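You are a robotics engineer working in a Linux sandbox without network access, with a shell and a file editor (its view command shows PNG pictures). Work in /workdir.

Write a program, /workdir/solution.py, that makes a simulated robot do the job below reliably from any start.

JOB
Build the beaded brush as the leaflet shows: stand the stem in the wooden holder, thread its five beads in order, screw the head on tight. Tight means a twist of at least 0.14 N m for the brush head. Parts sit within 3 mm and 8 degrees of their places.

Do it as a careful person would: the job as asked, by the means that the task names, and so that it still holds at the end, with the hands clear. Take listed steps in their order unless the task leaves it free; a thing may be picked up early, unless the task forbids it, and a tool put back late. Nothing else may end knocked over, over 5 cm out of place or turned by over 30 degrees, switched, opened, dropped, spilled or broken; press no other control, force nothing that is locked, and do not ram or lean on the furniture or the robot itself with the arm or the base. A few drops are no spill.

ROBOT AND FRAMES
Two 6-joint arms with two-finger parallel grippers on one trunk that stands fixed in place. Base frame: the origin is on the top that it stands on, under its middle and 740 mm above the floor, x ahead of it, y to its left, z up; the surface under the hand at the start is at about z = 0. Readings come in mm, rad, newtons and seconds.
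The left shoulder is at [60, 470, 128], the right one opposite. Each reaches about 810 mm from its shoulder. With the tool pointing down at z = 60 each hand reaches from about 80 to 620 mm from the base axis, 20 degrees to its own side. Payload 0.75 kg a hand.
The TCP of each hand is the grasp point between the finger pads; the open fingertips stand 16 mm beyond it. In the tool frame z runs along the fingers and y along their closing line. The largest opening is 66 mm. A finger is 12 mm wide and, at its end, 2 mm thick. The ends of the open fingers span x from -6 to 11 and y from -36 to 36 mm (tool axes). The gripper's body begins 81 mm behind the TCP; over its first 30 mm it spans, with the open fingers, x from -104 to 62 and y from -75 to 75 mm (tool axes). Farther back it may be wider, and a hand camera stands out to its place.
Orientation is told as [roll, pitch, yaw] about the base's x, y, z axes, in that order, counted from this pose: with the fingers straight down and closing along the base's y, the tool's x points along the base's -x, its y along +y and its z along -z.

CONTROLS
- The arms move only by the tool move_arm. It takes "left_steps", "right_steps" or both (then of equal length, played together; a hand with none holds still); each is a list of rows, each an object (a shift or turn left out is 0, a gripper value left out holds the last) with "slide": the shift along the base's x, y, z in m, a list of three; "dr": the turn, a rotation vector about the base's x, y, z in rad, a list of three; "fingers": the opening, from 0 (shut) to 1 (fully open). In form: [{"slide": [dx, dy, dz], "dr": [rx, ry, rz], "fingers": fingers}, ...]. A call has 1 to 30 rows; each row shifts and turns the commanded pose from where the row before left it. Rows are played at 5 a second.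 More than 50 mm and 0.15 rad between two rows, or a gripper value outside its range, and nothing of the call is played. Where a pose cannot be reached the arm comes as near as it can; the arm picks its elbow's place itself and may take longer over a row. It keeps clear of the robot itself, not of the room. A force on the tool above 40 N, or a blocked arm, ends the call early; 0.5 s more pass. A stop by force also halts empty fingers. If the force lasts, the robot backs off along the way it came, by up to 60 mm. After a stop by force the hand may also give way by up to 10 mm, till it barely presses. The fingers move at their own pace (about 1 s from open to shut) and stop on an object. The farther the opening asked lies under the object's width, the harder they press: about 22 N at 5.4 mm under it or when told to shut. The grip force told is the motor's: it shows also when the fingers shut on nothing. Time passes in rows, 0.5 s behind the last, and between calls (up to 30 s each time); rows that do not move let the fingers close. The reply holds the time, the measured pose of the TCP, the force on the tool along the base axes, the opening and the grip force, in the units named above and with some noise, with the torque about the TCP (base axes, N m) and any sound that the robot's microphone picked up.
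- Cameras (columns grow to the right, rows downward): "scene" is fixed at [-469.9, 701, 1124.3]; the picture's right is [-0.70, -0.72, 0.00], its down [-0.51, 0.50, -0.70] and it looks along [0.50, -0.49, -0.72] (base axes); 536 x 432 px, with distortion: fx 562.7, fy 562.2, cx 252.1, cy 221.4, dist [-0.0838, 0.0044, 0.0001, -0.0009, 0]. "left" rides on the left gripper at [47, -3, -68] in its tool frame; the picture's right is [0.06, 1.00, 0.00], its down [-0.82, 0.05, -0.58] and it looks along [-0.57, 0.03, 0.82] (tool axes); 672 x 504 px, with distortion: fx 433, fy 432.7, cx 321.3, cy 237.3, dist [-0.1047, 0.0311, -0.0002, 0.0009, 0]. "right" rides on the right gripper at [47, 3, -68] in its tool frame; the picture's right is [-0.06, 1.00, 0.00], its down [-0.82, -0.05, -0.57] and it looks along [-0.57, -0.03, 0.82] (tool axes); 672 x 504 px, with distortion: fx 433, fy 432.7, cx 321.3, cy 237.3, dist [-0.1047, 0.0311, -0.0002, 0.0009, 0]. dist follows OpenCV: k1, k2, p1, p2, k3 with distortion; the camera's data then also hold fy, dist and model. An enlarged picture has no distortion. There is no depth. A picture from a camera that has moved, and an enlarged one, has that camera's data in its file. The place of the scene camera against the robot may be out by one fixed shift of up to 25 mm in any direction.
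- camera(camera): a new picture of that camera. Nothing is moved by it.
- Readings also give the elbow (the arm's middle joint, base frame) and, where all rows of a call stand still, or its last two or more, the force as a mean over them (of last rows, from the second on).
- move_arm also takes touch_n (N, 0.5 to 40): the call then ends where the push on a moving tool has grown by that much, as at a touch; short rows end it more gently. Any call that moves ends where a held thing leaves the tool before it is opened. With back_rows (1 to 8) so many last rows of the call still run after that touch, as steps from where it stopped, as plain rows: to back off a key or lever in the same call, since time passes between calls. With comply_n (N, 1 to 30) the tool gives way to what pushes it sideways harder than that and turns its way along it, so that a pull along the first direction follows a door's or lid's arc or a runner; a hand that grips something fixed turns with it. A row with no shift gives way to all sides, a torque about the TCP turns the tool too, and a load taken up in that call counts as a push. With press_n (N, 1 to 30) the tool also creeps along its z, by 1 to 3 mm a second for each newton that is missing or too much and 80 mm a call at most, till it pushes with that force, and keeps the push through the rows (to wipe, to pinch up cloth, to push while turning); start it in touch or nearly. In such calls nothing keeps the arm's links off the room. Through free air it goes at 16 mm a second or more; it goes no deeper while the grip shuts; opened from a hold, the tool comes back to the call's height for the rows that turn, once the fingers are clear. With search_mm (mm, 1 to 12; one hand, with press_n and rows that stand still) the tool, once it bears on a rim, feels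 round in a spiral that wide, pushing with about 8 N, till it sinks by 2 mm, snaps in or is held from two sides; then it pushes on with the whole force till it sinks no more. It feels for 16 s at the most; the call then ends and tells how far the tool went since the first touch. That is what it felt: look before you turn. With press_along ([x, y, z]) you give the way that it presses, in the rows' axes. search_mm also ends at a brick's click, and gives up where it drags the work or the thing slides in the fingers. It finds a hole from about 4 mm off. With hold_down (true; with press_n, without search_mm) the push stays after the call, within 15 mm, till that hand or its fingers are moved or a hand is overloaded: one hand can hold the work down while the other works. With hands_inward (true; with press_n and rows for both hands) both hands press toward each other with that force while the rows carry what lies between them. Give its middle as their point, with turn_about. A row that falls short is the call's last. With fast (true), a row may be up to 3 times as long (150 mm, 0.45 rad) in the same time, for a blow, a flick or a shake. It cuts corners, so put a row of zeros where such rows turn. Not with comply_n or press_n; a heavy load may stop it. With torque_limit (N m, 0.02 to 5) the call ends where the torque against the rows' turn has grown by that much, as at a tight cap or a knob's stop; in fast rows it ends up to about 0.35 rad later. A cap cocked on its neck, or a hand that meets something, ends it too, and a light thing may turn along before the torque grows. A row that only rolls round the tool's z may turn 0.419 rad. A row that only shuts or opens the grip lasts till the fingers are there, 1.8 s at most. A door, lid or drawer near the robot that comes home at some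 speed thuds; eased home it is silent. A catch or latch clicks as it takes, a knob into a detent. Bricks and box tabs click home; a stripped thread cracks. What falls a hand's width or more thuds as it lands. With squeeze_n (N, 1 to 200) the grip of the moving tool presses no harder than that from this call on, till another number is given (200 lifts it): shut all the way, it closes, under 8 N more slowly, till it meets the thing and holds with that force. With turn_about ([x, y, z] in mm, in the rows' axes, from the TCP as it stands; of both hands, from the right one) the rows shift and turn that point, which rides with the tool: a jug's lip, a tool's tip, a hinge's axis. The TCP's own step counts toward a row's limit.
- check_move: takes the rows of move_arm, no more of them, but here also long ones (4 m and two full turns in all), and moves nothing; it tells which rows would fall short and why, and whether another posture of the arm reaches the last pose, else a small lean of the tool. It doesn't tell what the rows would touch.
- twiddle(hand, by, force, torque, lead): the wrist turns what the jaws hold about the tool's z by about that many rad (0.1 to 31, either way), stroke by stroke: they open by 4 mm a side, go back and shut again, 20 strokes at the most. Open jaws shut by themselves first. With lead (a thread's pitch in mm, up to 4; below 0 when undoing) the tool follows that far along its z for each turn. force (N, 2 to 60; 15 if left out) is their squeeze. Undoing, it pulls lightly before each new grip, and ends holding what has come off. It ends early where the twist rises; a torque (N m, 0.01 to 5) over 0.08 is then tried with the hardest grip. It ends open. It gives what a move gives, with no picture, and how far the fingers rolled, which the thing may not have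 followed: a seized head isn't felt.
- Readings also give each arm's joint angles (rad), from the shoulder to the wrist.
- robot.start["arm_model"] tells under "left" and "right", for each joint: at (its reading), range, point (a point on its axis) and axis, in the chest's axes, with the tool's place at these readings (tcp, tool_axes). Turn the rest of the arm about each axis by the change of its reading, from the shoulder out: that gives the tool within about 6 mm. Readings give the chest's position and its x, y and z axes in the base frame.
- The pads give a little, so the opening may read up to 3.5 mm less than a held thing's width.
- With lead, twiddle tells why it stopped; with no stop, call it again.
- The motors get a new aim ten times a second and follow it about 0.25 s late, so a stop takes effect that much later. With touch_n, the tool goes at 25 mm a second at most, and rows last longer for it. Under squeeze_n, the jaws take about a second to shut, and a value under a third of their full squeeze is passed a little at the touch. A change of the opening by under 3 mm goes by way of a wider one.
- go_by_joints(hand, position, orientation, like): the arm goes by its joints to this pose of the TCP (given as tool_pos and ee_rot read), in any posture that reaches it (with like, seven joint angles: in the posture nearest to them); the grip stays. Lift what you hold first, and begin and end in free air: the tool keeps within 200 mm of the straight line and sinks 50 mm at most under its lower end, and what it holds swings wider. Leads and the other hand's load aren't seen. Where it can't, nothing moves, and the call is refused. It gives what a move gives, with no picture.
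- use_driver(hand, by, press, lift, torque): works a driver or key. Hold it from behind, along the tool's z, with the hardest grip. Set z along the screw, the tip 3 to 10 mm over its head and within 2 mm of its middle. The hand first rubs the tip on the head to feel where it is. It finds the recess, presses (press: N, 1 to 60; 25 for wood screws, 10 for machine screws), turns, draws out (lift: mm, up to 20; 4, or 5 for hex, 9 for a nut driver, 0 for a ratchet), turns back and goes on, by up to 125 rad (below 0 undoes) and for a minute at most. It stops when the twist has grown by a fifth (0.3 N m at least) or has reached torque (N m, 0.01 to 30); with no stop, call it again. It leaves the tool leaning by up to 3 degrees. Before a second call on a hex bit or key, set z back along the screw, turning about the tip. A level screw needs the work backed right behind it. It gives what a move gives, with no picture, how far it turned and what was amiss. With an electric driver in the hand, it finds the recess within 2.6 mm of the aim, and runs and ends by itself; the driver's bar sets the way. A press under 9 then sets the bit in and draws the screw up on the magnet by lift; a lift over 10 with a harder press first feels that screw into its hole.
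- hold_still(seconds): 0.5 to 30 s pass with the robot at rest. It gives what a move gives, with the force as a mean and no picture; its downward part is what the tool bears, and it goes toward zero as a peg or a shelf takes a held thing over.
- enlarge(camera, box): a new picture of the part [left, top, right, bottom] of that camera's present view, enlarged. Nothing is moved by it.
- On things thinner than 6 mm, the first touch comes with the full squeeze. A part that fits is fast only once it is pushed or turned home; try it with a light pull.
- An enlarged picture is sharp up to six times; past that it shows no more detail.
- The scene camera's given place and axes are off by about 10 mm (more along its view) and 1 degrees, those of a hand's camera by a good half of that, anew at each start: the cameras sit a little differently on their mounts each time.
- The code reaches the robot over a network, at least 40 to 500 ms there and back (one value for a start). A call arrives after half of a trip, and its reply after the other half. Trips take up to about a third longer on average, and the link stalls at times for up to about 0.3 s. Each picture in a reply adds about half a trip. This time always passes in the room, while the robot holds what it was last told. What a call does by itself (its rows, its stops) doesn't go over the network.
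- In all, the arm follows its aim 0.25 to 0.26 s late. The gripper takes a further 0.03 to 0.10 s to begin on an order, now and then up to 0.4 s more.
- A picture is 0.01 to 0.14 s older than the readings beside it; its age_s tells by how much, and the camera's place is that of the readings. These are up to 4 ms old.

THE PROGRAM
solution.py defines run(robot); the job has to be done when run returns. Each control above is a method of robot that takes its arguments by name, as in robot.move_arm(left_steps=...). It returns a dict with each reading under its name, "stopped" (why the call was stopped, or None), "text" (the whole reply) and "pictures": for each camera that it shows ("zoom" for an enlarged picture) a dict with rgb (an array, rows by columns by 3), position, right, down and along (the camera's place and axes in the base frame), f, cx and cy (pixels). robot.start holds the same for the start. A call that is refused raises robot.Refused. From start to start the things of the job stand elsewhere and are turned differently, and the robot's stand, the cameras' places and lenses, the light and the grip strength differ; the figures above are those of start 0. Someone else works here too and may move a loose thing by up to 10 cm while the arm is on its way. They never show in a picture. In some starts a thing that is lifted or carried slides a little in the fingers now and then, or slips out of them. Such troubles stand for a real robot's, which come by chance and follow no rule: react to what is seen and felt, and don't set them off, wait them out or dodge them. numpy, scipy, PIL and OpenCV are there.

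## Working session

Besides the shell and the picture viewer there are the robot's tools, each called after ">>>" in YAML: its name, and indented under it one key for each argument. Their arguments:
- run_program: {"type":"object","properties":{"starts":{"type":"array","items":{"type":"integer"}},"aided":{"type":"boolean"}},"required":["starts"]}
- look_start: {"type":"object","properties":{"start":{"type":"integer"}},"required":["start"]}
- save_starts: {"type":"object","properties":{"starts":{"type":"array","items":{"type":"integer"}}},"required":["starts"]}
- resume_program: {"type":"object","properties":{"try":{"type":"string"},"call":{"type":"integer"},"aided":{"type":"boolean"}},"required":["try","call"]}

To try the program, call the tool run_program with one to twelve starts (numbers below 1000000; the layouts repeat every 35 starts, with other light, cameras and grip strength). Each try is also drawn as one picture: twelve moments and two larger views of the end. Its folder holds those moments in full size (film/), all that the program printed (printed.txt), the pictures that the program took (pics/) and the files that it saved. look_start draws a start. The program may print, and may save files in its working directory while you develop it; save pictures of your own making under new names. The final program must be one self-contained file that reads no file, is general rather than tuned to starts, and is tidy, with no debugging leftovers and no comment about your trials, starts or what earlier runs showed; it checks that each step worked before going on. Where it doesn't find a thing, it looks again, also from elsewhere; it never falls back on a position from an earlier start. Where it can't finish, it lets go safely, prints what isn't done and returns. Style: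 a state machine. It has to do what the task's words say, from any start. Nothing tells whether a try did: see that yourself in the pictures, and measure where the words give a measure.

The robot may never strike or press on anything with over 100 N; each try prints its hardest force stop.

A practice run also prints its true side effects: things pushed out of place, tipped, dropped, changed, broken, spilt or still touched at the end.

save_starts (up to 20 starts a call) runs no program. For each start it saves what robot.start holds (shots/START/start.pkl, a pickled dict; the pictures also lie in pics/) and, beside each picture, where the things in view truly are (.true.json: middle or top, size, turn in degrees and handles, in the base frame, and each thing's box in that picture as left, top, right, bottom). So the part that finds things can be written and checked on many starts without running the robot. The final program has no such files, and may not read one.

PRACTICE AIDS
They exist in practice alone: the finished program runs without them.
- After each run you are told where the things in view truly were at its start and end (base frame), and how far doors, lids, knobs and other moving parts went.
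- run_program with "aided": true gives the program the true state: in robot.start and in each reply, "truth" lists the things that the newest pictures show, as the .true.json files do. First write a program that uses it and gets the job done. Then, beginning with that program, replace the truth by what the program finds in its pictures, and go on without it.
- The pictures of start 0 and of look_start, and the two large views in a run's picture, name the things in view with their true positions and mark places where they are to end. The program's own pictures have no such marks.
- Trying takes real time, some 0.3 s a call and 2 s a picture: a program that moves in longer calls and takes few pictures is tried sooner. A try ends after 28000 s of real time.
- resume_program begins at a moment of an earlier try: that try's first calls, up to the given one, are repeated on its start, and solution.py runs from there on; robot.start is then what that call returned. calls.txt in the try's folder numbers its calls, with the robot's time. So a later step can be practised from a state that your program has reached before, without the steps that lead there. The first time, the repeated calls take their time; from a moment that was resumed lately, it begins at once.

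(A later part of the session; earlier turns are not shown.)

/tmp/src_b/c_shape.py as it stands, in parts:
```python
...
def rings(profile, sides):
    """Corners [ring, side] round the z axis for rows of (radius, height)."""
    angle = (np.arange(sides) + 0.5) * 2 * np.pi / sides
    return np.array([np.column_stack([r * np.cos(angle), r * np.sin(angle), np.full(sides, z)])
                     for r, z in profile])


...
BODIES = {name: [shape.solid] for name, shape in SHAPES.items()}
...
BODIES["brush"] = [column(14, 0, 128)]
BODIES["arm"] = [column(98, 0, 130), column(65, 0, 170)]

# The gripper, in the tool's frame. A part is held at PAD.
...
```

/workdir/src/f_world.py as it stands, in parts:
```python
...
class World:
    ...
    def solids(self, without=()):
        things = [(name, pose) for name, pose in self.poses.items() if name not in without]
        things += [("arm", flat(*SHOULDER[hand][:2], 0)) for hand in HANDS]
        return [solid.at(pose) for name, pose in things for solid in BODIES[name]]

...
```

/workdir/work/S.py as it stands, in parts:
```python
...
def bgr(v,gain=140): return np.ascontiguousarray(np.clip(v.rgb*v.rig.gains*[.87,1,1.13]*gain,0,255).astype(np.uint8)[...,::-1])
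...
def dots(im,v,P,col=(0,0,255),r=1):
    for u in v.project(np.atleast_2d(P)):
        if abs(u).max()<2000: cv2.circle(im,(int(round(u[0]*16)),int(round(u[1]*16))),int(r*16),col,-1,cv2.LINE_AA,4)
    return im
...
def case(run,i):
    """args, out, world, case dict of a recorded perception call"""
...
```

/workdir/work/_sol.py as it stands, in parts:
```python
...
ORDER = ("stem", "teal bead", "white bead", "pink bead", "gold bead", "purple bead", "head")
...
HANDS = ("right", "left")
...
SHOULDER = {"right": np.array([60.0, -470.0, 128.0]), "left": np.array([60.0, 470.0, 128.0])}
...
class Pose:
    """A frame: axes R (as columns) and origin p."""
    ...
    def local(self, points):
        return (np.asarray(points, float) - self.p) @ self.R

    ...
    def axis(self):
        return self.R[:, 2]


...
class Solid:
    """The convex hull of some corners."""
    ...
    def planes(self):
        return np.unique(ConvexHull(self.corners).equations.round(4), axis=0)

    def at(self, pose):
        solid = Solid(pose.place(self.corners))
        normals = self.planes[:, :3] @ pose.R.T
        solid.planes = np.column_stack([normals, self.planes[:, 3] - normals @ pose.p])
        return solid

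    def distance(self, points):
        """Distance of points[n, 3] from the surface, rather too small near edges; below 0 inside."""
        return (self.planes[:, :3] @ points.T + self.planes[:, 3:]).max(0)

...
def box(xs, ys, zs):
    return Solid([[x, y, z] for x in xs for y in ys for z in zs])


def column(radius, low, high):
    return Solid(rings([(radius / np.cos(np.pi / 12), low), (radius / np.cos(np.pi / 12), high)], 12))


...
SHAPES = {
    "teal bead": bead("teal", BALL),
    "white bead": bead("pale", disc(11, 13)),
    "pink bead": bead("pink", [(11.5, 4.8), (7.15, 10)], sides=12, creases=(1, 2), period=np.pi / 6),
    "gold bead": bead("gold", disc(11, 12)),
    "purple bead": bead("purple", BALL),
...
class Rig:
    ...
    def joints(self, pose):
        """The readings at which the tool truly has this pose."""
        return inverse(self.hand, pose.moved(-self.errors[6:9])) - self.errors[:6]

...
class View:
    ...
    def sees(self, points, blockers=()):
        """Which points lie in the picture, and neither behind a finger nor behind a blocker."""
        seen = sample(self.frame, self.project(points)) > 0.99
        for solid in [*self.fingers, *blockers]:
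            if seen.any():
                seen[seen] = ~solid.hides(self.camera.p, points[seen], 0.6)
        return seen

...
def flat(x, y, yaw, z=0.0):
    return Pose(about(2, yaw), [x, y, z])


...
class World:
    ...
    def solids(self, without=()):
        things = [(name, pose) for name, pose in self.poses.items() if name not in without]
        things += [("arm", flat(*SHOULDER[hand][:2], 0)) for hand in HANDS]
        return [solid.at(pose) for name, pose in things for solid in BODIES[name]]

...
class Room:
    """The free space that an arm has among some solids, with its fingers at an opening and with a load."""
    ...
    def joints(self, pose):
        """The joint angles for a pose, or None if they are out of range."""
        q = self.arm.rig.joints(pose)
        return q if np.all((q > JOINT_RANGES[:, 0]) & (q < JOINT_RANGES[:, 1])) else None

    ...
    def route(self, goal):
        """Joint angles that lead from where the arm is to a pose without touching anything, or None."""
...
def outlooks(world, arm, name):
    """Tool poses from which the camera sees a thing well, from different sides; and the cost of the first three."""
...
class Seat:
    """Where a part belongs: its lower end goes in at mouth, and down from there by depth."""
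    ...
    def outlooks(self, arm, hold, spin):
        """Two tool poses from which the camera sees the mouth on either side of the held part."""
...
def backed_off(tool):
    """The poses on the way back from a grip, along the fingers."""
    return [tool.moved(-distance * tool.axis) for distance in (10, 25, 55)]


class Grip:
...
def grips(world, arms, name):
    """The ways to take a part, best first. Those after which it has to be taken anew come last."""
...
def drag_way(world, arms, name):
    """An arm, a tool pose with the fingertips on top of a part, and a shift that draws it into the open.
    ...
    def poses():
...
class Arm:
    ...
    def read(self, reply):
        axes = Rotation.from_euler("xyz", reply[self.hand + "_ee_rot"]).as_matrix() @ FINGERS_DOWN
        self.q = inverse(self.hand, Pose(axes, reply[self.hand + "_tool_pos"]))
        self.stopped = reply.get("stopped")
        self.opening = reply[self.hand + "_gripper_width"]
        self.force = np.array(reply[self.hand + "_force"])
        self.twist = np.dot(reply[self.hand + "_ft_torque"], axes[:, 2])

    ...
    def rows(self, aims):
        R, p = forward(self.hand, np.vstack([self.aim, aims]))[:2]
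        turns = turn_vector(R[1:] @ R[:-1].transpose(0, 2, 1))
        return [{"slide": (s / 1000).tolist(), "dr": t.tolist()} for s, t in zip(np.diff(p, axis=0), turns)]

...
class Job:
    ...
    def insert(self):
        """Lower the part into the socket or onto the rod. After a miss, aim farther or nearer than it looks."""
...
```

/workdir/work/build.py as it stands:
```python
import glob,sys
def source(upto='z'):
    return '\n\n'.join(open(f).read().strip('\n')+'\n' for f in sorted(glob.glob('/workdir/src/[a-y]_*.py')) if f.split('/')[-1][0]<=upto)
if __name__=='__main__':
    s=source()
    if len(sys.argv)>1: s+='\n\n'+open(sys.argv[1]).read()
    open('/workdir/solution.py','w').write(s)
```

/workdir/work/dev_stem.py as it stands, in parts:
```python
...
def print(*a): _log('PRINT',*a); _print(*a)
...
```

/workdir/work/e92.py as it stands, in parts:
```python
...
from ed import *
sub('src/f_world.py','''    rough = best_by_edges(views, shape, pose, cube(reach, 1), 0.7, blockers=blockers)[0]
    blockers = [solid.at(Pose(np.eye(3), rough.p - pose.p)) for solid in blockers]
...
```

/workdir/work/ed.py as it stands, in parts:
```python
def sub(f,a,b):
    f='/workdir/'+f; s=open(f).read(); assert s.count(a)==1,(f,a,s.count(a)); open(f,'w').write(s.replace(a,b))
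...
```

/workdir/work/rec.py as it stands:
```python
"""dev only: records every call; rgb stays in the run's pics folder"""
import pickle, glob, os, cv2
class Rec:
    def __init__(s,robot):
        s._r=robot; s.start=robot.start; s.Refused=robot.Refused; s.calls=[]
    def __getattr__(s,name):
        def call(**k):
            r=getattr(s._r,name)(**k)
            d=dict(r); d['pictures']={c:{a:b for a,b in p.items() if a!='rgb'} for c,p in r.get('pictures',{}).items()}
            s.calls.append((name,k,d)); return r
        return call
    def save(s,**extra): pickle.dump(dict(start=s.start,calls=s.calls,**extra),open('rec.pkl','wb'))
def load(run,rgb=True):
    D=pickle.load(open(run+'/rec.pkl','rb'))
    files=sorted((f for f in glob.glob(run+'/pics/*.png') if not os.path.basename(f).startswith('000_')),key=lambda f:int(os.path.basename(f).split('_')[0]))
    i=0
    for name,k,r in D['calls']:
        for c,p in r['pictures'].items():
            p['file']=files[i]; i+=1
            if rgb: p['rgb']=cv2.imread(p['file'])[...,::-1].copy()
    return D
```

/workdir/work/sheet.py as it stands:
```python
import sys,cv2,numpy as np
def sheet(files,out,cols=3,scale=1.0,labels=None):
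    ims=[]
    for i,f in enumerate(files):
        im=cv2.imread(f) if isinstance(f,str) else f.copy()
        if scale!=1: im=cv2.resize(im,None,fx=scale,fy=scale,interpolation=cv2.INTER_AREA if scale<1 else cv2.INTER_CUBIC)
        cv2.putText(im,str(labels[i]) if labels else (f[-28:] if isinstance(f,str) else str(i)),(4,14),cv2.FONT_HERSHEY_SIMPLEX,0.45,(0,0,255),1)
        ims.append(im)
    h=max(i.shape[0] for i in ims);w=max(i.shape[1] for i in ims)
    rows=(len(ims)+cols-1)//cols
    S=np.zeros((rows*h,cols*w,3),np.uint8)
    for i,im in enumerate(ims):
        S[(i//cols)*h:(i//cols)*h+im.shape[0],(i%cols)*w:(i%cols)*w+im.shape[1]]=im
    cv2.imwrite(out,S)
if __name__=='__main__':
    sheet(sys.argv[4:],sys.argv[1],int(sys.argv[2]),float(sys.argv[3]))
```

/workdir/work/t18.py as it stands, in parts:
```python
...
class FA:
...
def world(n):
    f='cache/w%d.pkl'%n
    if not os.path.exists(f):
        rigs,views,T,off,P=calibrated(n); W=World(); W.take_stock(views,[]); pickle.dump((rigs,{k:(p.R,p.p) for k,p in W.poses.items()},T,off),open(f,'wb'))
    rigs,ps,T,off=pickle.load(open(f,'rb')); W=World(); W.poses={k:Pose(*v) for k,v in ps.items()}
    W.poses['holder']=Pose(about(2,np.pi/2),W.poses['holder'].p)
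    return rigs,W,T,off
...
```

View /workdir/runs/048_start1096/film.png

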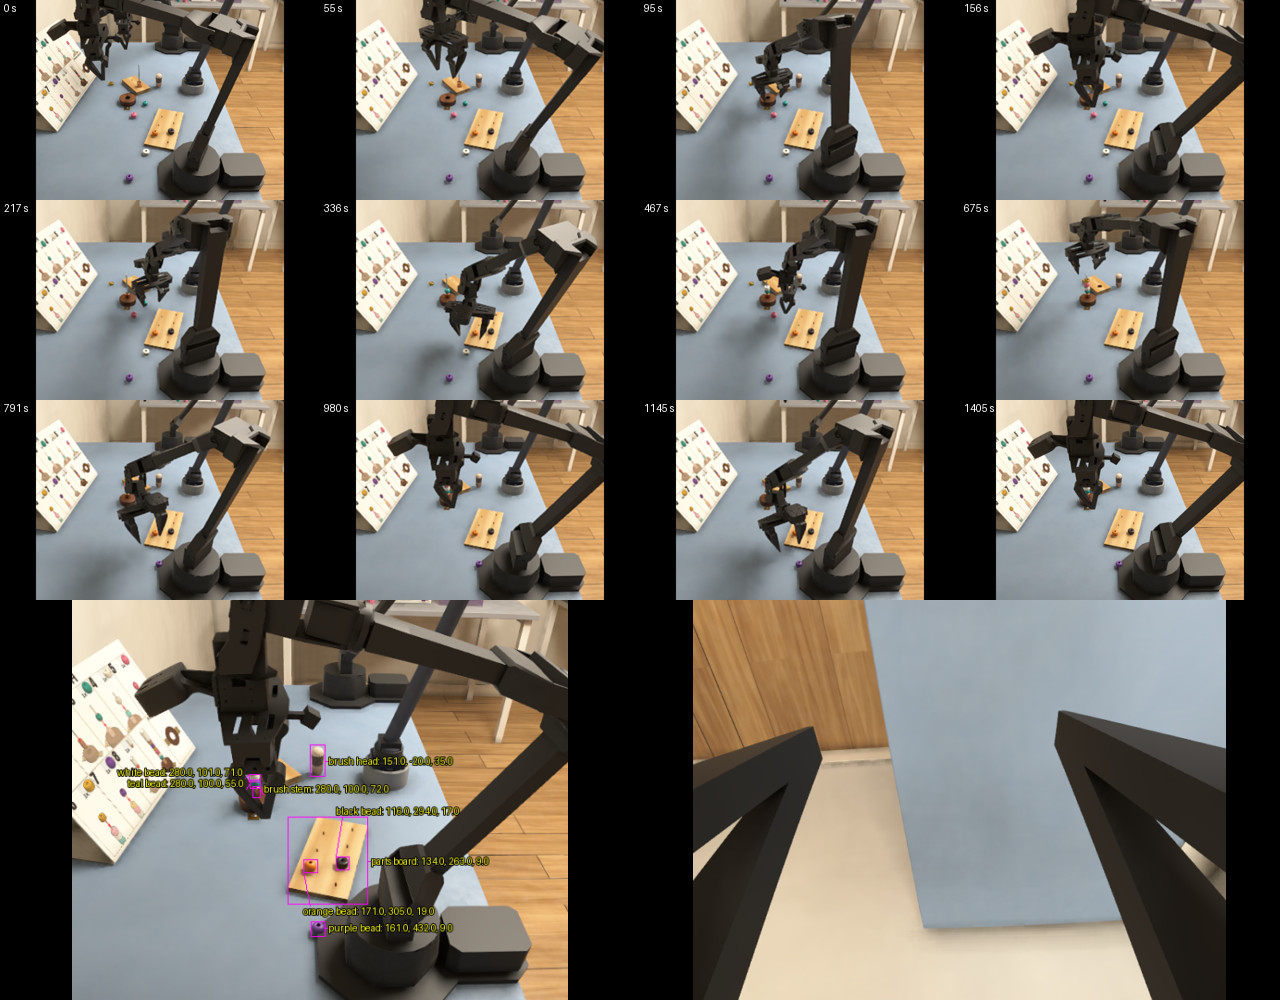

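```bash
cd /workdir/work && cat > t91.py <<'E'
from S import *
ims=[]
for i in (47,48):
    a,o,w,c=case('048_start1096',i); views=a[2]
    for v in views:
        im=bgr(v,170)
        for (r,z,col) in ((102,0,(0,0,255)),(102,10,(0,255,0)),(72,10,(255,0,0)),(72,60,(0,255,255)),(60,79,(255,255,0))):
            P=rings([(r,z)],72)[0]+[60,470,0]; P=P[v.camera.local(P)[:,2]>5]; dots(im,v,P,col,1.5)
        ims.append(cv2.resize(im,(534,408),interpolation=cv2.INTER_AREA))
cv2.imwrite('o.png',np.vstack([np.hstack(ims[:3]),np.hstack(ims[3:6])]))
E
export OMP_NUM_THREADS=1 OPENBLAS_NUM_THREADS=1 && python3 t91.py; sed -n 1,75p ../src/c_shape.py
```

```text
# --------------------------------------------------------------------------
# Shapes (mm)
# --------------------------------------------------------------------------

class Solid:
    """The convex hull of some corners."""

    def __init__(self, corners):
        self.corners = np.array(corners, float).reshape(-1, 3)
        self.middle = (self.corners.min(0) + self.corners.max(0)) / 2
        self.size = norm(self.corners - self.middle, axis=1).max()

    @cached_property
    def planes(self):
        return np.unique(ConvexHull(self.corners).equations.round(4), axis=0)

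    def at(self, pose):
        solid = Solid(pose.place(self.corners))
        normals = self.planes[:, :3] @ pose.R.T
        solid.planes = np.column_stack([normals, self.planes[:, 3] - normals @ pose.p])
        return solid

    def distance(self, points):
        """Distance of points[n, 3] from the surface, rather too small near edges; below 0 inside."""
        return (self.planes[:, :3] @ points.T + self.planes[:, 3:]).max(0)

    def hides(self, eye, points, margin=0.0):
        """Whether the solid, grown by margin, lies between the eye and each of points[n, 3]."""
        sights, way = points - eye, self.middle - eye
        hidden = sights @ way > 0 if way @ way > self.size ** 2 else np.ones(len(points), bool)
        hidden &= (sights @ way) ** 2 >= (way @ way - (self.size + margin) ** 2) * np.einsum("ij,ij->i", sights, sights)
        if hidden.any():
            outside = self.planes[:, :3] @ eye + self.planes[:, 3] - margin
            nearing = -self.planes[:, :3] @ sights[hidden].T / np.where(outside == 0, 1e-9, outside)[:, None]
            entry = nearing[outside > 0].min(0, initial=np.inf)
            hidden[hidden] = entry > nearing[outside <= 0].max(0, initial=1.0)
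        return hidden


def rings(profile, sides):
    """Corners [ring, side] round the z axis for rows of (radius, height)."""
    angle = (np.arange(sides) + 0.5) * 2 * np.pi / sides
    return np.array([np.column_stack([r * np.cos(angle), r * np.sin(angle), np.full(sides, z)])
                     for r, z in profile])


def box(xs, ys, zs):
    return Solid([[x, y, z] for x in xs for y in ys for z in zs])


def column(radius, low, high):
    return Solid(rings([(radius / np.cos(np.pi / 12), low), (radius / np.cos(np.pi / 12), high)], 12))


class Shape:
    """A body round its z axis, from rows of (radius, height, colour from there upwards).

    Its outline is always an edge in a picture; so are the rings named in creases, the long edges
    of a prism, the mouths of a bore and the edges of a fitting. It looks alike after a turn by period.
    """

    def __init__(self, profile, sides=48, creases=(), bore=0.0, fitting=None, period=0.0):
        outline = np.array([row[:2] for row in profile], float)
        grid = rings(outline, sides)
        self.corners, self.bore, self.fitting, self.period = grid.reshape(-1, 3), bore, fitting, period
        self.radius, self.low, self.high = outline[:, 0].max(), outline[0, 1], outline[-1, 1]
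        self.solid = Solid(rings(outline * [1.02, 1], min(sides, 12)))
        along, up = np.roll(grid, -1, 1) - grid, grid[1:] - grid[:-1]
        faces = unit(np.cross(along[:-1], up))
        caps = np.broadcast_to(UP, (1, sides, 3))
        below, above = np.concatenate([-caps, faces]), np.concatenate([faces, caps])
        lines = [(grid[i, j], along[i, j], below[i, j], above[i, j]) for i in creases for j in range(sides)]
        if sides <= 12:
            lines += [(grid[i, j], up[i, j], faces[i, j - 1], faces[i, j])
                      for i in range(len(up)) for j in range(sides)]
```

View /workdir/work/o.png

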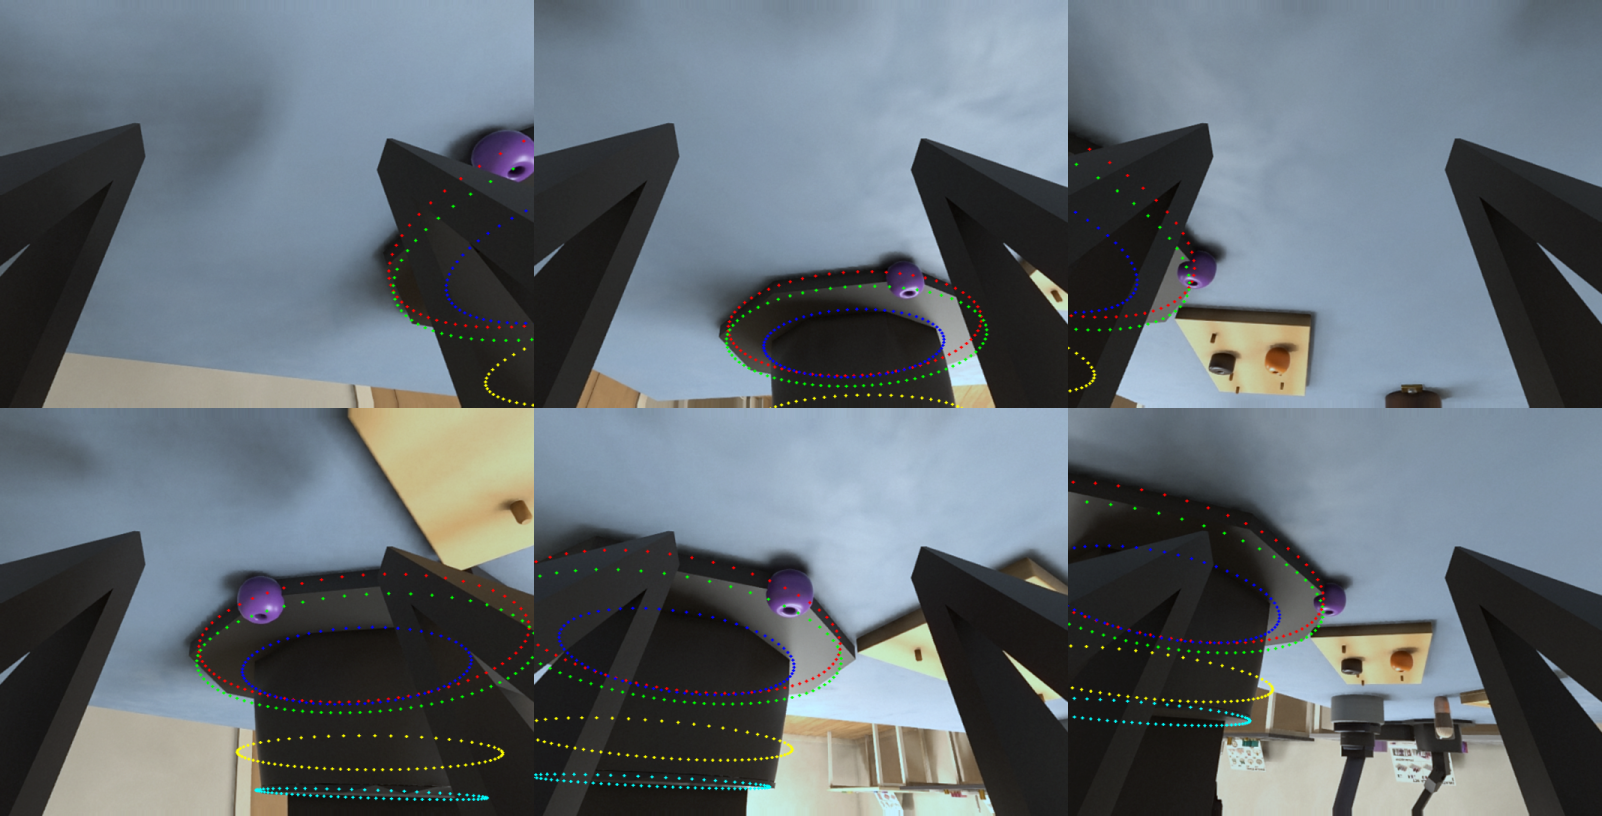

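```bash
cd /workdir/work && cat t18.py; cat > t92.py <<'E'
import glob,re,os,json,numpy as np
np.set_printoptions(suppress=True,precision=0,linewidth=200)
seen=set(); tot=set()
for f in sorted(glob.glob('/workdir/runs/0*/log.txt')):
    n=int(f.split('start')[1].split('/')[0]); L=open(f).read().split('\n')
    if not any('call 0 ' in l for l in L[:2]) or not any('built' in l or 'Not done' in l for l in L): continue
    T={}
    for g in glob.glob('/workdir/shots/%d/pics/*.true.json'%(n%35)):
        j=json.load(open(g)); j=j if isinstance(j,list) else j.get('things',[])
        for t in j: T.setdefault(t['name'].replace('brush ',''),t['centre'])
    part=None; grasped=set(); tot.add(n)
    for l in L:
        m=re.match(r'([A-Z_]+) \[(.*) (left|right)\]',l)
        if m:
            st,part=m.group(1),m.group(2)
            if st in('GRASP','DRAG'): grasped.add(part)
        m=re.match(r'\s+truth \[(.*?)\]',l)
        if m and part not in grasped and part in T:
            p=np.array(m.group(1).split(','),float); d=np.linalg.norm((p-T[part])[:2])
            if d>8 and p[2]<40+40*(part=='stem') and (n,part) not in seen: seen.add((n,part)); print(f.split('/')[3],part,st,T[part],p,'%.0f'%d)
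print(len(tot))
E
python3 t92.py
```

```text
from S import *
import multiprocessing as mp
class FA:
    def __init__(s,rig): s.rig=rig; s.hand=rig.hand; s.q=rig.joints(Pose(hand_axes(0),[220,-470*SIDE[rig.hand],290]))
def world(n):
    f='cache/w%d.pkl'%n
    if not os.path.exists(f):
        rigs,views,T,off,P=calibrated(n); W=World(); W.take_stock(views,[]); pickle.dump((rigs,{k:(p.R,p.p) for k,p in W.poses.items()},T,off),open(f,'wb'))
    rigs,ps,T,off=pickle.load(open(f,'rb')); W=World(); W.poses={k:Pose(*v) for k,v in ps.items()}
    W.poses['holder']=Pose(about(2,np.pi/2),W.poses['holder'].p)
    return rigs,W,T,off
def one(n):
    rigs,W,T,off=world(n); arms=[FA(r) for r in rigs.values()]; t=time.time(); out='%2d '%n; fitted=[]
    err=[norm((W.poses[k].place([0,0,44*(k=='stem')])-off-T[TN.get(k,k)]['centre'])) if k in W.poses else 99 for k in W.LOOSE if TN.get(k,k) in T]
    out+='e%.0f(%s) '%(max(err),W.LOOSE[np.argmax(err)][:4])
    for name in ORDER:
        ol=[outlooks(W,a,name)[1] for a in arms]
        G=grips(W,arms,name); out+=" [%.0f]"%norm((W.poses[name].p-W.poses["holder"].p)[:2])
        if not G: out+=' NONE'
        else:
            g=G[0]; direct=Seat(name,W.poses["holder"]).best_spin(g.arm,W.solids([name]),g.hold,g.opening)[0]<99; room=Room(g.arm,W.solids([name]),g.opening)
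            gap=room.gaps([room.joints(p) for p in [g.tool,*backed_off(g.tool)]])[:,1:].min()
            r=Room(g.arm,W.solids(),g.opening).route(backed_off(g.tool)[-1])
            out+=' %s%s%.1f/%.0f%s%s'%(g.arm.hand[0],'' if direct else 'RELAY',np.arccos(-g.hold.axis[2]),gap,'' if r else 'NOROUTE','' if min(ol)<99 else 'NOLOOK')
        s=Seat(name,W.poses['holder']); W.poses[name]=s.part(np.pi/2,-s.depth); fitted.append(name)
    rr=[Turning(W,a,W.poses['head'].p+17.5*UP).span for a in arms]
    return out+' roll %s t%.0f'%([None if r is None else round(r[0]-r[1],1).item() for r in rr],time.time()-t)
if __name__=='__main__':
    with mp.Pool(2) as p:
        for o in p.imap(one,[int(a) for a in sys.argv[1:]] or range(35)): print(o)
020_start5 stem INSPECT [268.0, -230.0, 68.0] [ 249. -173.   19.] 60
020_start5 teal bead INSPECT [226.0, -134.0, 9.0] [ 162. -152.    9.] 66
021_start2 teal bead INSPECT [275.0, -112.0, 9.0] [350. -54.   9.] 95
021_start23 gold bead INSPECT [165.0, 221.0, 6.0] [236. 290.   6.] 99
023_start1 gold bead INSPECT [378.0, 0.0, 6.0] [312.  42.   6.] 78
024_start11 teal bead INSPECT [209.0, 120.0, 9.0] [197. 182.   9.] 63
024_start30 pink bead INSPECT [108.0, 156.0, 10.0] [118. 100.  10.] 57
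025_start33 teal bead APPROACH [20.0, 224.0, 9.0] [ 88. 157.   9.] 95
025_start40 white bead INSPECT [337.0, 55.0, 7.0] [293.  92.   7.] 57
025_start43 white bead INSPECT [257.0, -197.0, 7.0] [ 299. -245.    7.] 64
032_start60 pink bead INSPECT [110.0, -43.0, 10.0] [ 65. -93.  10.] 67
032_start61 teal bead INSPECT [125.0, -114.0, 9.0] [ 107. -209.    9.] 97
033_start66 pink bead INSPECT [223.0, -173.0, 10.0] [ 283. -239.   10.] 89
033_start67 teal bead INSPECT [395.0, -105.0, 9.0] [ 490. -106.    9.] 95
033_start69 white bead INSPECT [295.0, -18.0, 7.0] [304.  46.   7.] 65
033_start87 teal bead INSPECT [209.0, -230.0, 9.0] [ 152. -223.    9.] 57
034_start133 purple bead INSPECT [133.0, -63.0, 9.0] [ 106. -137.    9.] 79
035_start141 white bead INSPECT [305.0, -39.0, 7.0] [242. -84.   7.] 77
035_start142 teal bead INSPECT [275.0, -112.0, 9.0] [ 210. -137.    9.] 70
035_start145 purple bead INSPECT [341.0, -17.0, 9.0] [299. -83.   9.] 78
036_start149 purple bead INSPECT [237.0, -62.0, 9.0] [176. -87.   9.] 66
036_start153 teal bead INSPECT [242.0, -162.0, 9.0] [ 308. -184.    9.] 70
041_start175 purple bead INSPECT [106.0, -172.0, 9.0] [  34. -171.    9.] 72
048_start161 pink bead INSPECT [138.0, 40.0, 10.0] [138. 135.  10.] 95
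75
```

```bash
cd /workdir/work && cat > t91.py <<'E'
from S import *
ims=[]
def wire(im,v,S,col):
    h=ConvexHull(S.corners); c=S.corners
    for a in range(len(c)):
        for b in range(a):
            d=S.planes[:,:3]@c[[a,b]].T+S.planes[:,3:]
            if (abs(d)<.05).all(1).sum()>=2:
                P=np.linspace(c[a],c[b],14); dots(im,v,P[v.camera.local(P)[:,2]>5],col,1)
B=[Solid(rings([(105,0),(105,10)],8)),column(64,10,79),box((-200,-85),(-62,62),(0,60))]
a,o,w,c=case('048_start1096',48); V=a[2][:2]
a,o,w,c=case('048_start1096',47); V+=a[2][1:2]
a,o,w,c=case('048_start1096',54); 
for v in a[1]:
    for s in (470,-470):
        if v.sees(np.array([[-20,s,30.]]))[0] and len(V)<6: V.append(v)
for v in V:
    im=bgr(v,260)
    for s in (470,-470):
        for S_,col in zip(B,((0,0,255),(0,255,0),(255,0,0))): wire(im,v,S_.at(flat(60,s,0)),col)
    ims.append(cv2.resize(im,(640,490),interpolation=cv2.INTER_AREA))
while len(ims)<6: ims.append(ims[0]*0)
cv2.imwrite('o.png',np.vstack([np.hstack(ims[:3]),np.hstack(ims[3:6])]))
E
export OMP_NUM_THREADS=1 OPENBLAS_NUM_THREADS=1 && python3 t91.py
```

```text
(no output)
```

View /workdir/work/o.png

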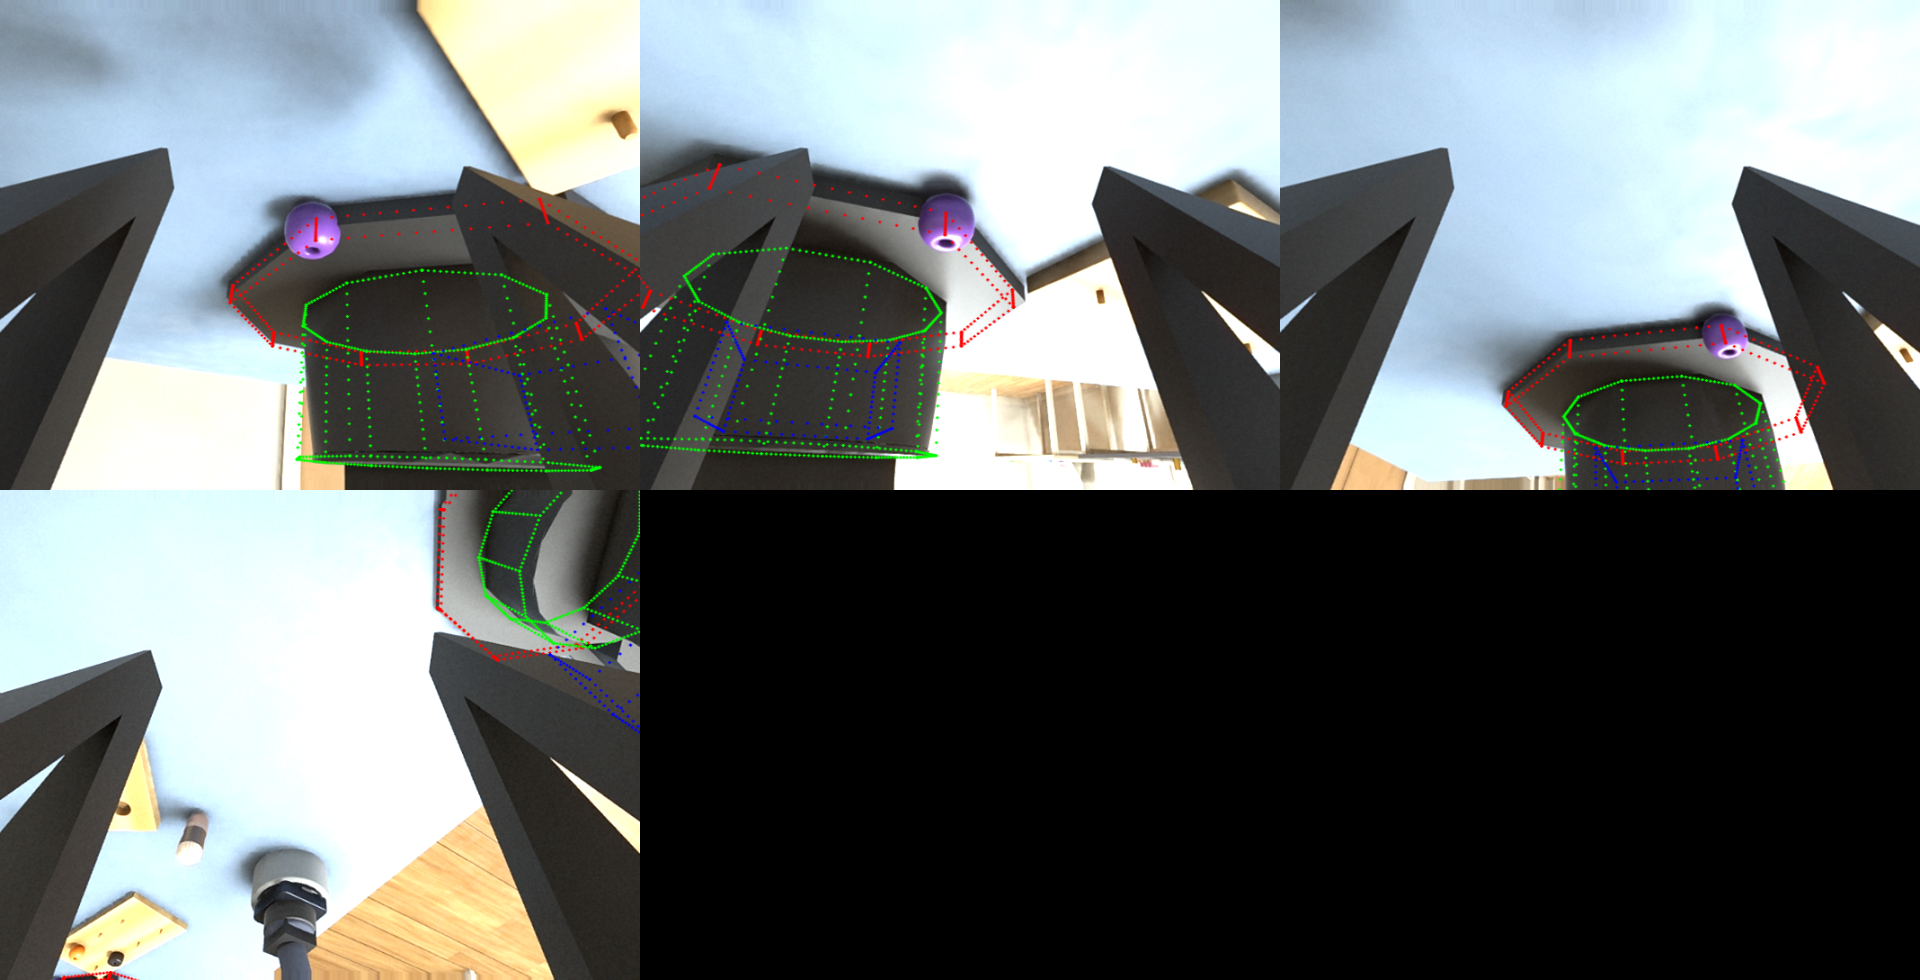

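```bash
cd /workdir && cat > work/e93.py <<'E'
import sys; sys.path.insert(0,'/workdir/work')
from ed import *
sub('src/c_shape.py','''BODIES["arm"] = [column(98, 0, 130), column(65, 0, 170)]
''','''BODIES["arm"] = [column(68, 0, 80), column(60, 80, 170), box((-200, -60), (-65, 65), (0, 65))]
BODIES["berth"] = [column(98, 0, 130), column(65, 0, 170)]
''')
sub('src/f_world.py','''        things = [(name, pose) for name, pose in self.poses.items() if name not in without]
        things += [("arm", flat(*SHOULDER[hand][:2], 0)) for hand in HANDS]
''','''        """What a hand must not touch. An arm's base gets a wide berth, unless a part lies beside it."""
        things = [(name, pose) for name, pose in self.poses.items() if name not in without]
        for base in (flat(*SHOULDER[hand][:2], 0) for hand in HANDS):
            beside = any(norm(self.poses[name].p - base.p) < 150 for name in ORDER if name in self.poses)
            things.append(("arm" if beside else "berth", base))
''')
E
python3 work/e93.py; cat > work/t93.py <<'E'
from t18 import *
rigs,W,T,off=world(11); arms=[FA(r) for r in rigs.values()]
for name in ORDER[:5]:
    s=Seat(name,W.poses['holder']); W.poses[name]=s.part(np.pi/2,-s.depth)
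for ang in (0,-20,-50):
  for r in (85,95,108,125,145,155,175):
    W.poses['purple bead']=flat(60+r*np.cos(np.radians(ang)),470+r*np.sin(np.radians(ang)),0,9)
    G=grips(W,arms,'purple bead'); ol=[outlooks(W,a,'purple bead')[1] for a in arms]
    print(ang,r,len(G),sum(g.fits for g in G),'drag',drag_way(W,arms,'purple bead') is not None,np.round(ol,1),[(g.arm.hand[0],round(np.arctan2(-g.hold.axis[0],-g.hold.axis[2]),2).item(),g.arm.rig.joints(g.tool).round(1).tolist()) for g in G[:2]])
E
cd work; export OMP_NUM_THREADS=1 OPENBLAS_NUM_THREADS=1; python3 t93.py
```

```text
0 85 10 5 drag False [inf 6.6] [('l', -0.6, [0.0, -0.1, 2.6, -0.0, 1.2, -0.0]), ('l', -0.6, [-0.1, -0.1, 2.6, 0.0, 1.2, 0.0])]
0 95 24 15 drag False [inf 4.9] [('l', -0.6, [0.0, -0.0, 2.6, -0.0, 1.2, -0.0]), ('l', -0.6, [-0.1, -0.0, 2.6, 0.0, 1.2, 0.1])]
0 108 44 30 drag True [inf 4.3] [('l', 0.6, [-0.4, -0.1, 2.6, 0.2, 1.2, -2.9]), ('l', 0.6, [0.4, -0.1, 2.6, -0.3, 1.2, 2.9])]
0 125 72 54 drag True [inf 2.2] [('l', 0.6, [-0.3, -0.0, 2.6, 0.2, 1.2, -2.9]), ('l', 0.6, [0.4, -0.0, 2.6, -0.3, 1.2, 2.9])]
0 145 112 92 drag True [inf 1.4] [('l', 0.4, [-0.3, -0.2, 2.6, 0.2, 1.0, -2.7]), ('l', 0.4, [0.4, -0.2, 2.6, -0.3, 1.0, 2.6])]
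0 155 63 46 drag True [inf 1.5] [('l', 0.4, [-0.2, -0.1, 2.6, 0.2, 1.0, -2.8]), ('l', 0.4, [0.3, -0.1, 2.6, -0.3, 1.0, 2.7])]
0 175 97 77 drag True [inf 1.3] [('l', 0.4, [-0.3, -0.1, 2.5, 0.3, 1.0, -2.6]), ('l', 0.4, [0.3, -0.1, 2.5, -0.4, 1.0, 2.6])]
-20 85 8 4 drag False [inf 6.1] [('l', -0.6, [0.3, -0.1, 2.6, -0.0, 1.2, 0.0]), ('l', -0.6, [0.5, -0.1, 2.6, -0.1, 1.2, -0.1])]
-20 95 24 15 drag False [inf 5.9] [('l', -0.6, [0.3, -0.0, 2.6, -0.0, 1.2, 0.0]), ('l', -0.6, [0.5, -0.0, 2.6, -0.1, 1.2, -0.1])]
-20 108 45 32 drag True [inf 4.4] [('l', 0.8, [-0.3, 0.1, 2.6, 0.3, 1.2, -2.9]), ('l', -0.4, [0.1, -0.2, 2.7, 0.1, 1.0, 0.2])]
-20 125 67 53 drag True [inf 3.3] [('l', 0.6, [-0.0, -0.1, 2.6, 0.2, 1.2, -2.9]), ('l', 0.6, [0.7, -0.0, 2.6, -0.3, 1.2, 2.9])]
-20 145 118 99 drag True [inf 1.4] [('l', 0.4, [0.0, -0.2, 2.7, 0.3, 1.0, -2.6]), ('l', 0.4, [0.1, -0.2, 2.6, 0.2, 1.0, -2.7])]
-20 155 64 48 drag True [inf 1.5] [('l', 0.4, [0.1, -0.1, 2.6, 0.2, 1.0, -2.7]), ('l', 0.4, [0.2, -0.1, 2.5, 0.1, 1.1, -2.9])]
-20 175 98 78 drag True [inf 1.4] [('l', 0.4, [0.1, -0.1, 2.6, 0.3, 1.0, -2.6]), ('l', 0.4, [0.1, -0.1, 2.5, 0.2, 1.0, -2.7])]
-50 85 6 4 drag False [inf 6.1] [('l', -0.6, [1.0, -0.1, 2.6, -0.1, 1.2, -0.1]), ('l', -0.6, [0.9, -0.1, 2.6, -0.0, 1.2, 0.0])]
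-50 95 18 14 drag False [inf 5.9] [('l', -0.6, [1.3, -0.1, 2.6, -0.2, 1.1, -0.2]), ('l', -0.6, [1.1, -0.0, 2.6, -0.2, 1.2, -0.1])]
-50 108 25 20 drag True [inf 5.1] [('l', -0.4, [1.2, -0.2, 2.7, -0.2, 1.0, -0.3]), ('l', -0.4, [1.3, -0.2, 2.7, -0.3, 1.0, -0.4])]
-50 125 6 6 drag True [inf 4.6] [('l', 0.4, [1.3, -0.2, 2.7, -0.3, 1.0, 2.7]), ('l', -0.2, [1.1, -0.4, 2.7, -0.2, 0.9, -0.6])]
-50 145 0 0 drag True [inf 8.8] []
-50 155 0 0 drag True [ inf 12.3] []
-50 175 0 0 drag True [ inf 12.9] []
```

```bash
cd /workdir && python3 work/build.py work/dev.py; sed -n 400,406p runs/048_start1096/calls.txt
```

```text
400 727.2 s move_arm
401 727.7 s camera
402 728.5 s check_move
403 731.5 s move_arm
404 732.0 s camera
405 736.7 s move_arm
406 739.0 s move_arm
```

>>> resume_program:
  try: "048_start1096"
  call: 404
  aided: true

```text
start 1096: the program ran to its end; ended at 733 s after 0 calls; force stops 0; side effects: none; picture: runs/049_start1096/film.png
truly, at the start (base frame, mm): brush stem middle [237.0, 6.0, 68.0], turned -56.0 degrees; teal bead middle [209.0, 120.0, 9.0], turned -5.0 degrees; white bead middle [200.0, 380.0, 7.0], turned 119.0 degrees; pink bead middle [250.0, 196.0, 10.0], turned -47.0 degrees; gold bead middle [366.0, -37.0, 6.0], turned 55.0 degrees; purple bead middle [247.0, 481.0, 9.0], turned 121.0 degrees; brush head middle [151.0, -20.0, 35.0], turned 63.0 degrees; parts board middle [253.0, -19.0, 12.0], turned -56.0 degrees; orange bead middle [171.0, 305.0, 19.0], turned -105.0 degrees; leaflet middle [574.0, 63.0, 133.0], turned -100.0 degrees; black bead middle [116.0, 294.0, 17.0], turned -105.0 degrees; parts board middle [134.0, 263.0, 9.0], turned -105.0 degrees
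truly, at the end (base frame, mm): brush stem middle [280.0, 100.0, 72.0], turned -90.0 degrees; teal bead middle [280.0, 100.0, 55.0], turned 25.0 degrees; white bead middle [280.0, 101.0, 71.0], turned -32.0 degrees; pink bead middle [280.0, 101.0, 87.0], turned -105.0 degrees; gold bead middle [280.0, 100.0, 103.0], turned 77.0 degrees; purple bead middle [161.0, 432.0, 9.0], turned 121.0 degrees; brush head middle [151.0, -20.0, 35.0], turned 63.0 degrees; orange bead middle [171.0, 305.0, 19.0], turned -105.0 degrees; black bead middle [116.0, 294.0, 17.0], turned -105.0 degrees; parts board middle [134.0, 263.0, 9.0], turned -105.0 degrees
Traceback (most recent call last):
  File "solution.py", line 2195, in run
    _JOB[0]=Job(robot); _JOB[0].run()
            ~~~^^^^^^^
  File "solution.py", line 1642, in __init__
    self.arms = [Arm(robot, hand) for hand in HANDS]
                 ~~~^^^^^^^^^^^^^
  File "solution.py", line 1464, in __init__
    self.rig = Rig(hand, robot.start)
               ~~~^^^^^^^^^^^^^^^^^^^
  File "solution.py", line 407, in __init__
    self.lens = start["pictures"][hand]
                ~~~~~~~~~~~~~~~~~^^^^^^
KeyError: 'right'
```

```bash
cd /workdir && python3 work/build.py work/dev.py && cat > work/t94.py <<'E'
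from t18 import *
def one(n):
    rigs,W,T,off=world(n); arms=[FA(r) for r in rigs.values()]; rng=np.random.default_rng(n); rows=[]
    for name in ORDER:
        if name!='stem':
            home=W.poses[name]; others=W.solids([name]); k=0
            others=[s for nm,p in W.poses.items() if nm!=name for s in (b.at(p) for b in BODIES[nm])]+[BODIES['arm'][i].at(flat(*SHOULDER[h][:2],0)) for h in HANDS for i in (0,2)]
            while k<10:
                a=rng.uniform(0,2*np.pi); p=home.p+rng.uniform(55,100)*np.array([np.cos(a),np.sin(a),0])
                clear=min(s.distance(np.array([[p[0],p[1],8.]]))[0] for s in others)-SHAPES[name].radius
                if clear<2: continue
                k+=1; sd=min(norm((p-SHOULDER[h])[:2]) for h in HANDS)
                if clear>45 and 200<sd<560 and p[0]>20: rows.append((n,name,p,clear,sd,'easy')); continue
                W.poses[name]=Pose(home.R,p); res='NONE'
                if min(outlooks(W,a,name)[1] for a in arms)==np.inf: res='NOLOOK'
                else:
                    G=grips(W,arms,name)
                    for g in G[:30]:
                        if Room(g.arm,W.solids(),g.opening).route(backed_off(g.tool)[-1]): res='fits' if g.fits else 'relay'; break
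                    if res=='NONE' and drag_way(W,arms,name): res='drag'
                rows.append((n,name,p,clear,sd,res))
            W.poses[name]=home
        s=Seat(name,W.poses['holder']); W.poses[name]=s.part(np.pi/2,-s.depth)
    return rows
if __name__=='__main__':
    R=[]
    for n in range(35):
        r=one(n); R+=r; print(n,dict(Counter(x[-1] for x in r)),[(x[1],x[2][:2].round().tolist(),round(x[3]),round(x[4]),x[5]) for x in r if x[-1] in('NONE','NOLOOK','drag')],flush=True)
        pickle.dump(R,open('cache/mc.pkl','wb'))
    print(Counter(x[-1] for x in R))
E
cd work; export OMP_NUM_THREADS=1 OPENBLAS_NUM_THREADS=1; nohup python3 t94.py > t94.out 2>&1 &
sleep 1; echo started
```

```text
started
```

>>> run_program:
  starts: [1096]
  aided: true

```text
start 1096: the program ran to its end; ended at 1082 s after 574 calls; force stops 0; side effects: none; picture: runs/050_start1096/film.png
truly, at the start (base frame, mm): brush stem middle [237.0, 6.0, 68.0], turned -56.0 degrees; teal bead middle [209.0, 120.0, 9.0], turned -5.0 degrees; white bead middle [200.0, 380.0, 7.0], turned 119.0 degrees; pink bead middle [250.0, 196.0, 10.0], turned -47.0 degrees; gold bead middle [366.0, -37.0, 6.0], turned 55.0 degrees; purple bead middle [247.0, 481.0, 9.0], turned 121.0 degrees; brush head middle [151.0, -20.0, 35.0], turned 63.0 degrees; parts board middle [253.0, -19.0, 12.0], turned -56.0 degrees; orange bead middle [171.0, 305.0, 19.0], turned -105.0 degrees; leaflet middle [574.0, 63.0, 133.0], turned -100.0 degrees; black bead middle [116.0, 294.0, 17.0], turned -105.0 degrees; parts board middle [134.0, 263.0, 9.0], turned -105.0 degrees
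truly, at the end (base frame, mm): brush stem middle [280.0, 100.0, 72.0], turned -94.0 degrees; teal bead middle [279.0, 100.0, 55.0], turned 17.0 degrees; white bead middle [280.0, 100.0, 70.0], turned -33.0 degrees; pink bead middle [280.0, 100.0, 87.0], turned 9.0 degrees; gold bead middle [280.0, 100.0, 103.0], turned 50.0 degrees; purple bead middle [279.0, 100.0, 118.0], turned 178.0 degrees; brush head middle [280.0, 100.0, 161.0], turned 40.0 degrees; orange bead middle [171.0, 305.0, 19.0], turned -105.0 degrees; black bead middle [116.0, 294.0, 17.0], turned -105.0 degrees; parts board middle [134.0, 263.0, 9.0], turned -105.0 degrees
The brush is built.
```

```bash
cd /workdir; grep -n "purple" -A2 runs/050_start1096/log.txt | cut -c1-200 | head -40; cat work/t94.out | cut -c1-420; pgrep -af t94
```

```text
118:INSPECT [purple bead left] call 394 t 41
119:    recognise #48 purple bead [244.8 480.1   7. ] tilt 0 yaw -138 edges 0.64
120-    truth [247.0, 481.0, 9.0] tilt 0 yaw 121.0 open 66.1 twist -0.02
121:PLAN [purple bead left] call 405 t 44
122-    grips #49 128 left slant 0.40 open 39
123:APPROACH [purple bead left] call 409 t 45
124:    sharpen #50 purple bead d[ 1.2  1.5 -1.3] tilt 0 edges 0.69
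125-    truth [247.0, 481.0, 9.0] tilt 0 yaw 121.0 open 38.8 twist 0.10
126:GRASP [purple bead left] call 419 t 46
127:CARRY [purple bead left] call 422 t 46
128-    find_load #51 d[ 0.4  0.1 -1.2] turn [-0.5 -0.1  0.2] share 0.62
129-    find_load #52 d[0.1 0.  0. ] turn [ 0.1  0.2 -0. ] share 0.62
130:ALIGN [purple bead left] call 426 t 46
131-    find_tip #53 d[-0.1 -0.   0.3]
132:INSERT [purple bead left] call 430 t 46
133-    find_load #54 d[ 0. -0. -0.] turn [ 0.1 -0.1  0.3] share 0.62
134-    lower True 17:1.1/5 12:0.5/6 6:0.8/5 3:0.6/5 2:0.1/4 -1:0.9/6 -4:0.7/4 -4:0.3/5 -7:0.4/5 -9:0.5/5 -16:0.6/6 -19:0.7/1 -20:0.1/5 -22:0.9/4 -24:0.7/6
--
137:RELEASE [purple bead left] call 448 t 47
138:    sharpen #56 purple bead d[-0.2 -0.7 -0.5] tilt 0 edges 0.70
139-    truth [279.0, 100.0, 118.0] tilt 0 yaw -176.0 open 39.5 twist 0.03
140-INSPECT [head left] call 453 t 47
0 {'fits': 47, 'easy': 13} []
1 {'fits': 39, 'easy': 21} []
2 {'easy': 10, 'fits': 50} []
3 {'easy': 25, 'fits': 35} []
4 {'easy': 18, 'fits': 42} []
5 {'easy': 6, 'fits': 54} []
6 {'easy': 23, 'fits': 37} []
7 {'fits': 43, 'easy': 17} []
8 {'fits': 48, 'easy': 12} []
9 {'easy': 28, 'fits': 32} []
10 {'fits': 43, 'easy': 17} []
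11 {'fits': 35, 'easy': 25} []
12 {'fits': 47, 'easy': 13} []
13 {'fits': 34, 'easy': 26} []
14 {'fits': 51, 'easy': 9} []
15 {'fits': 44, 'easy': 16} []
```

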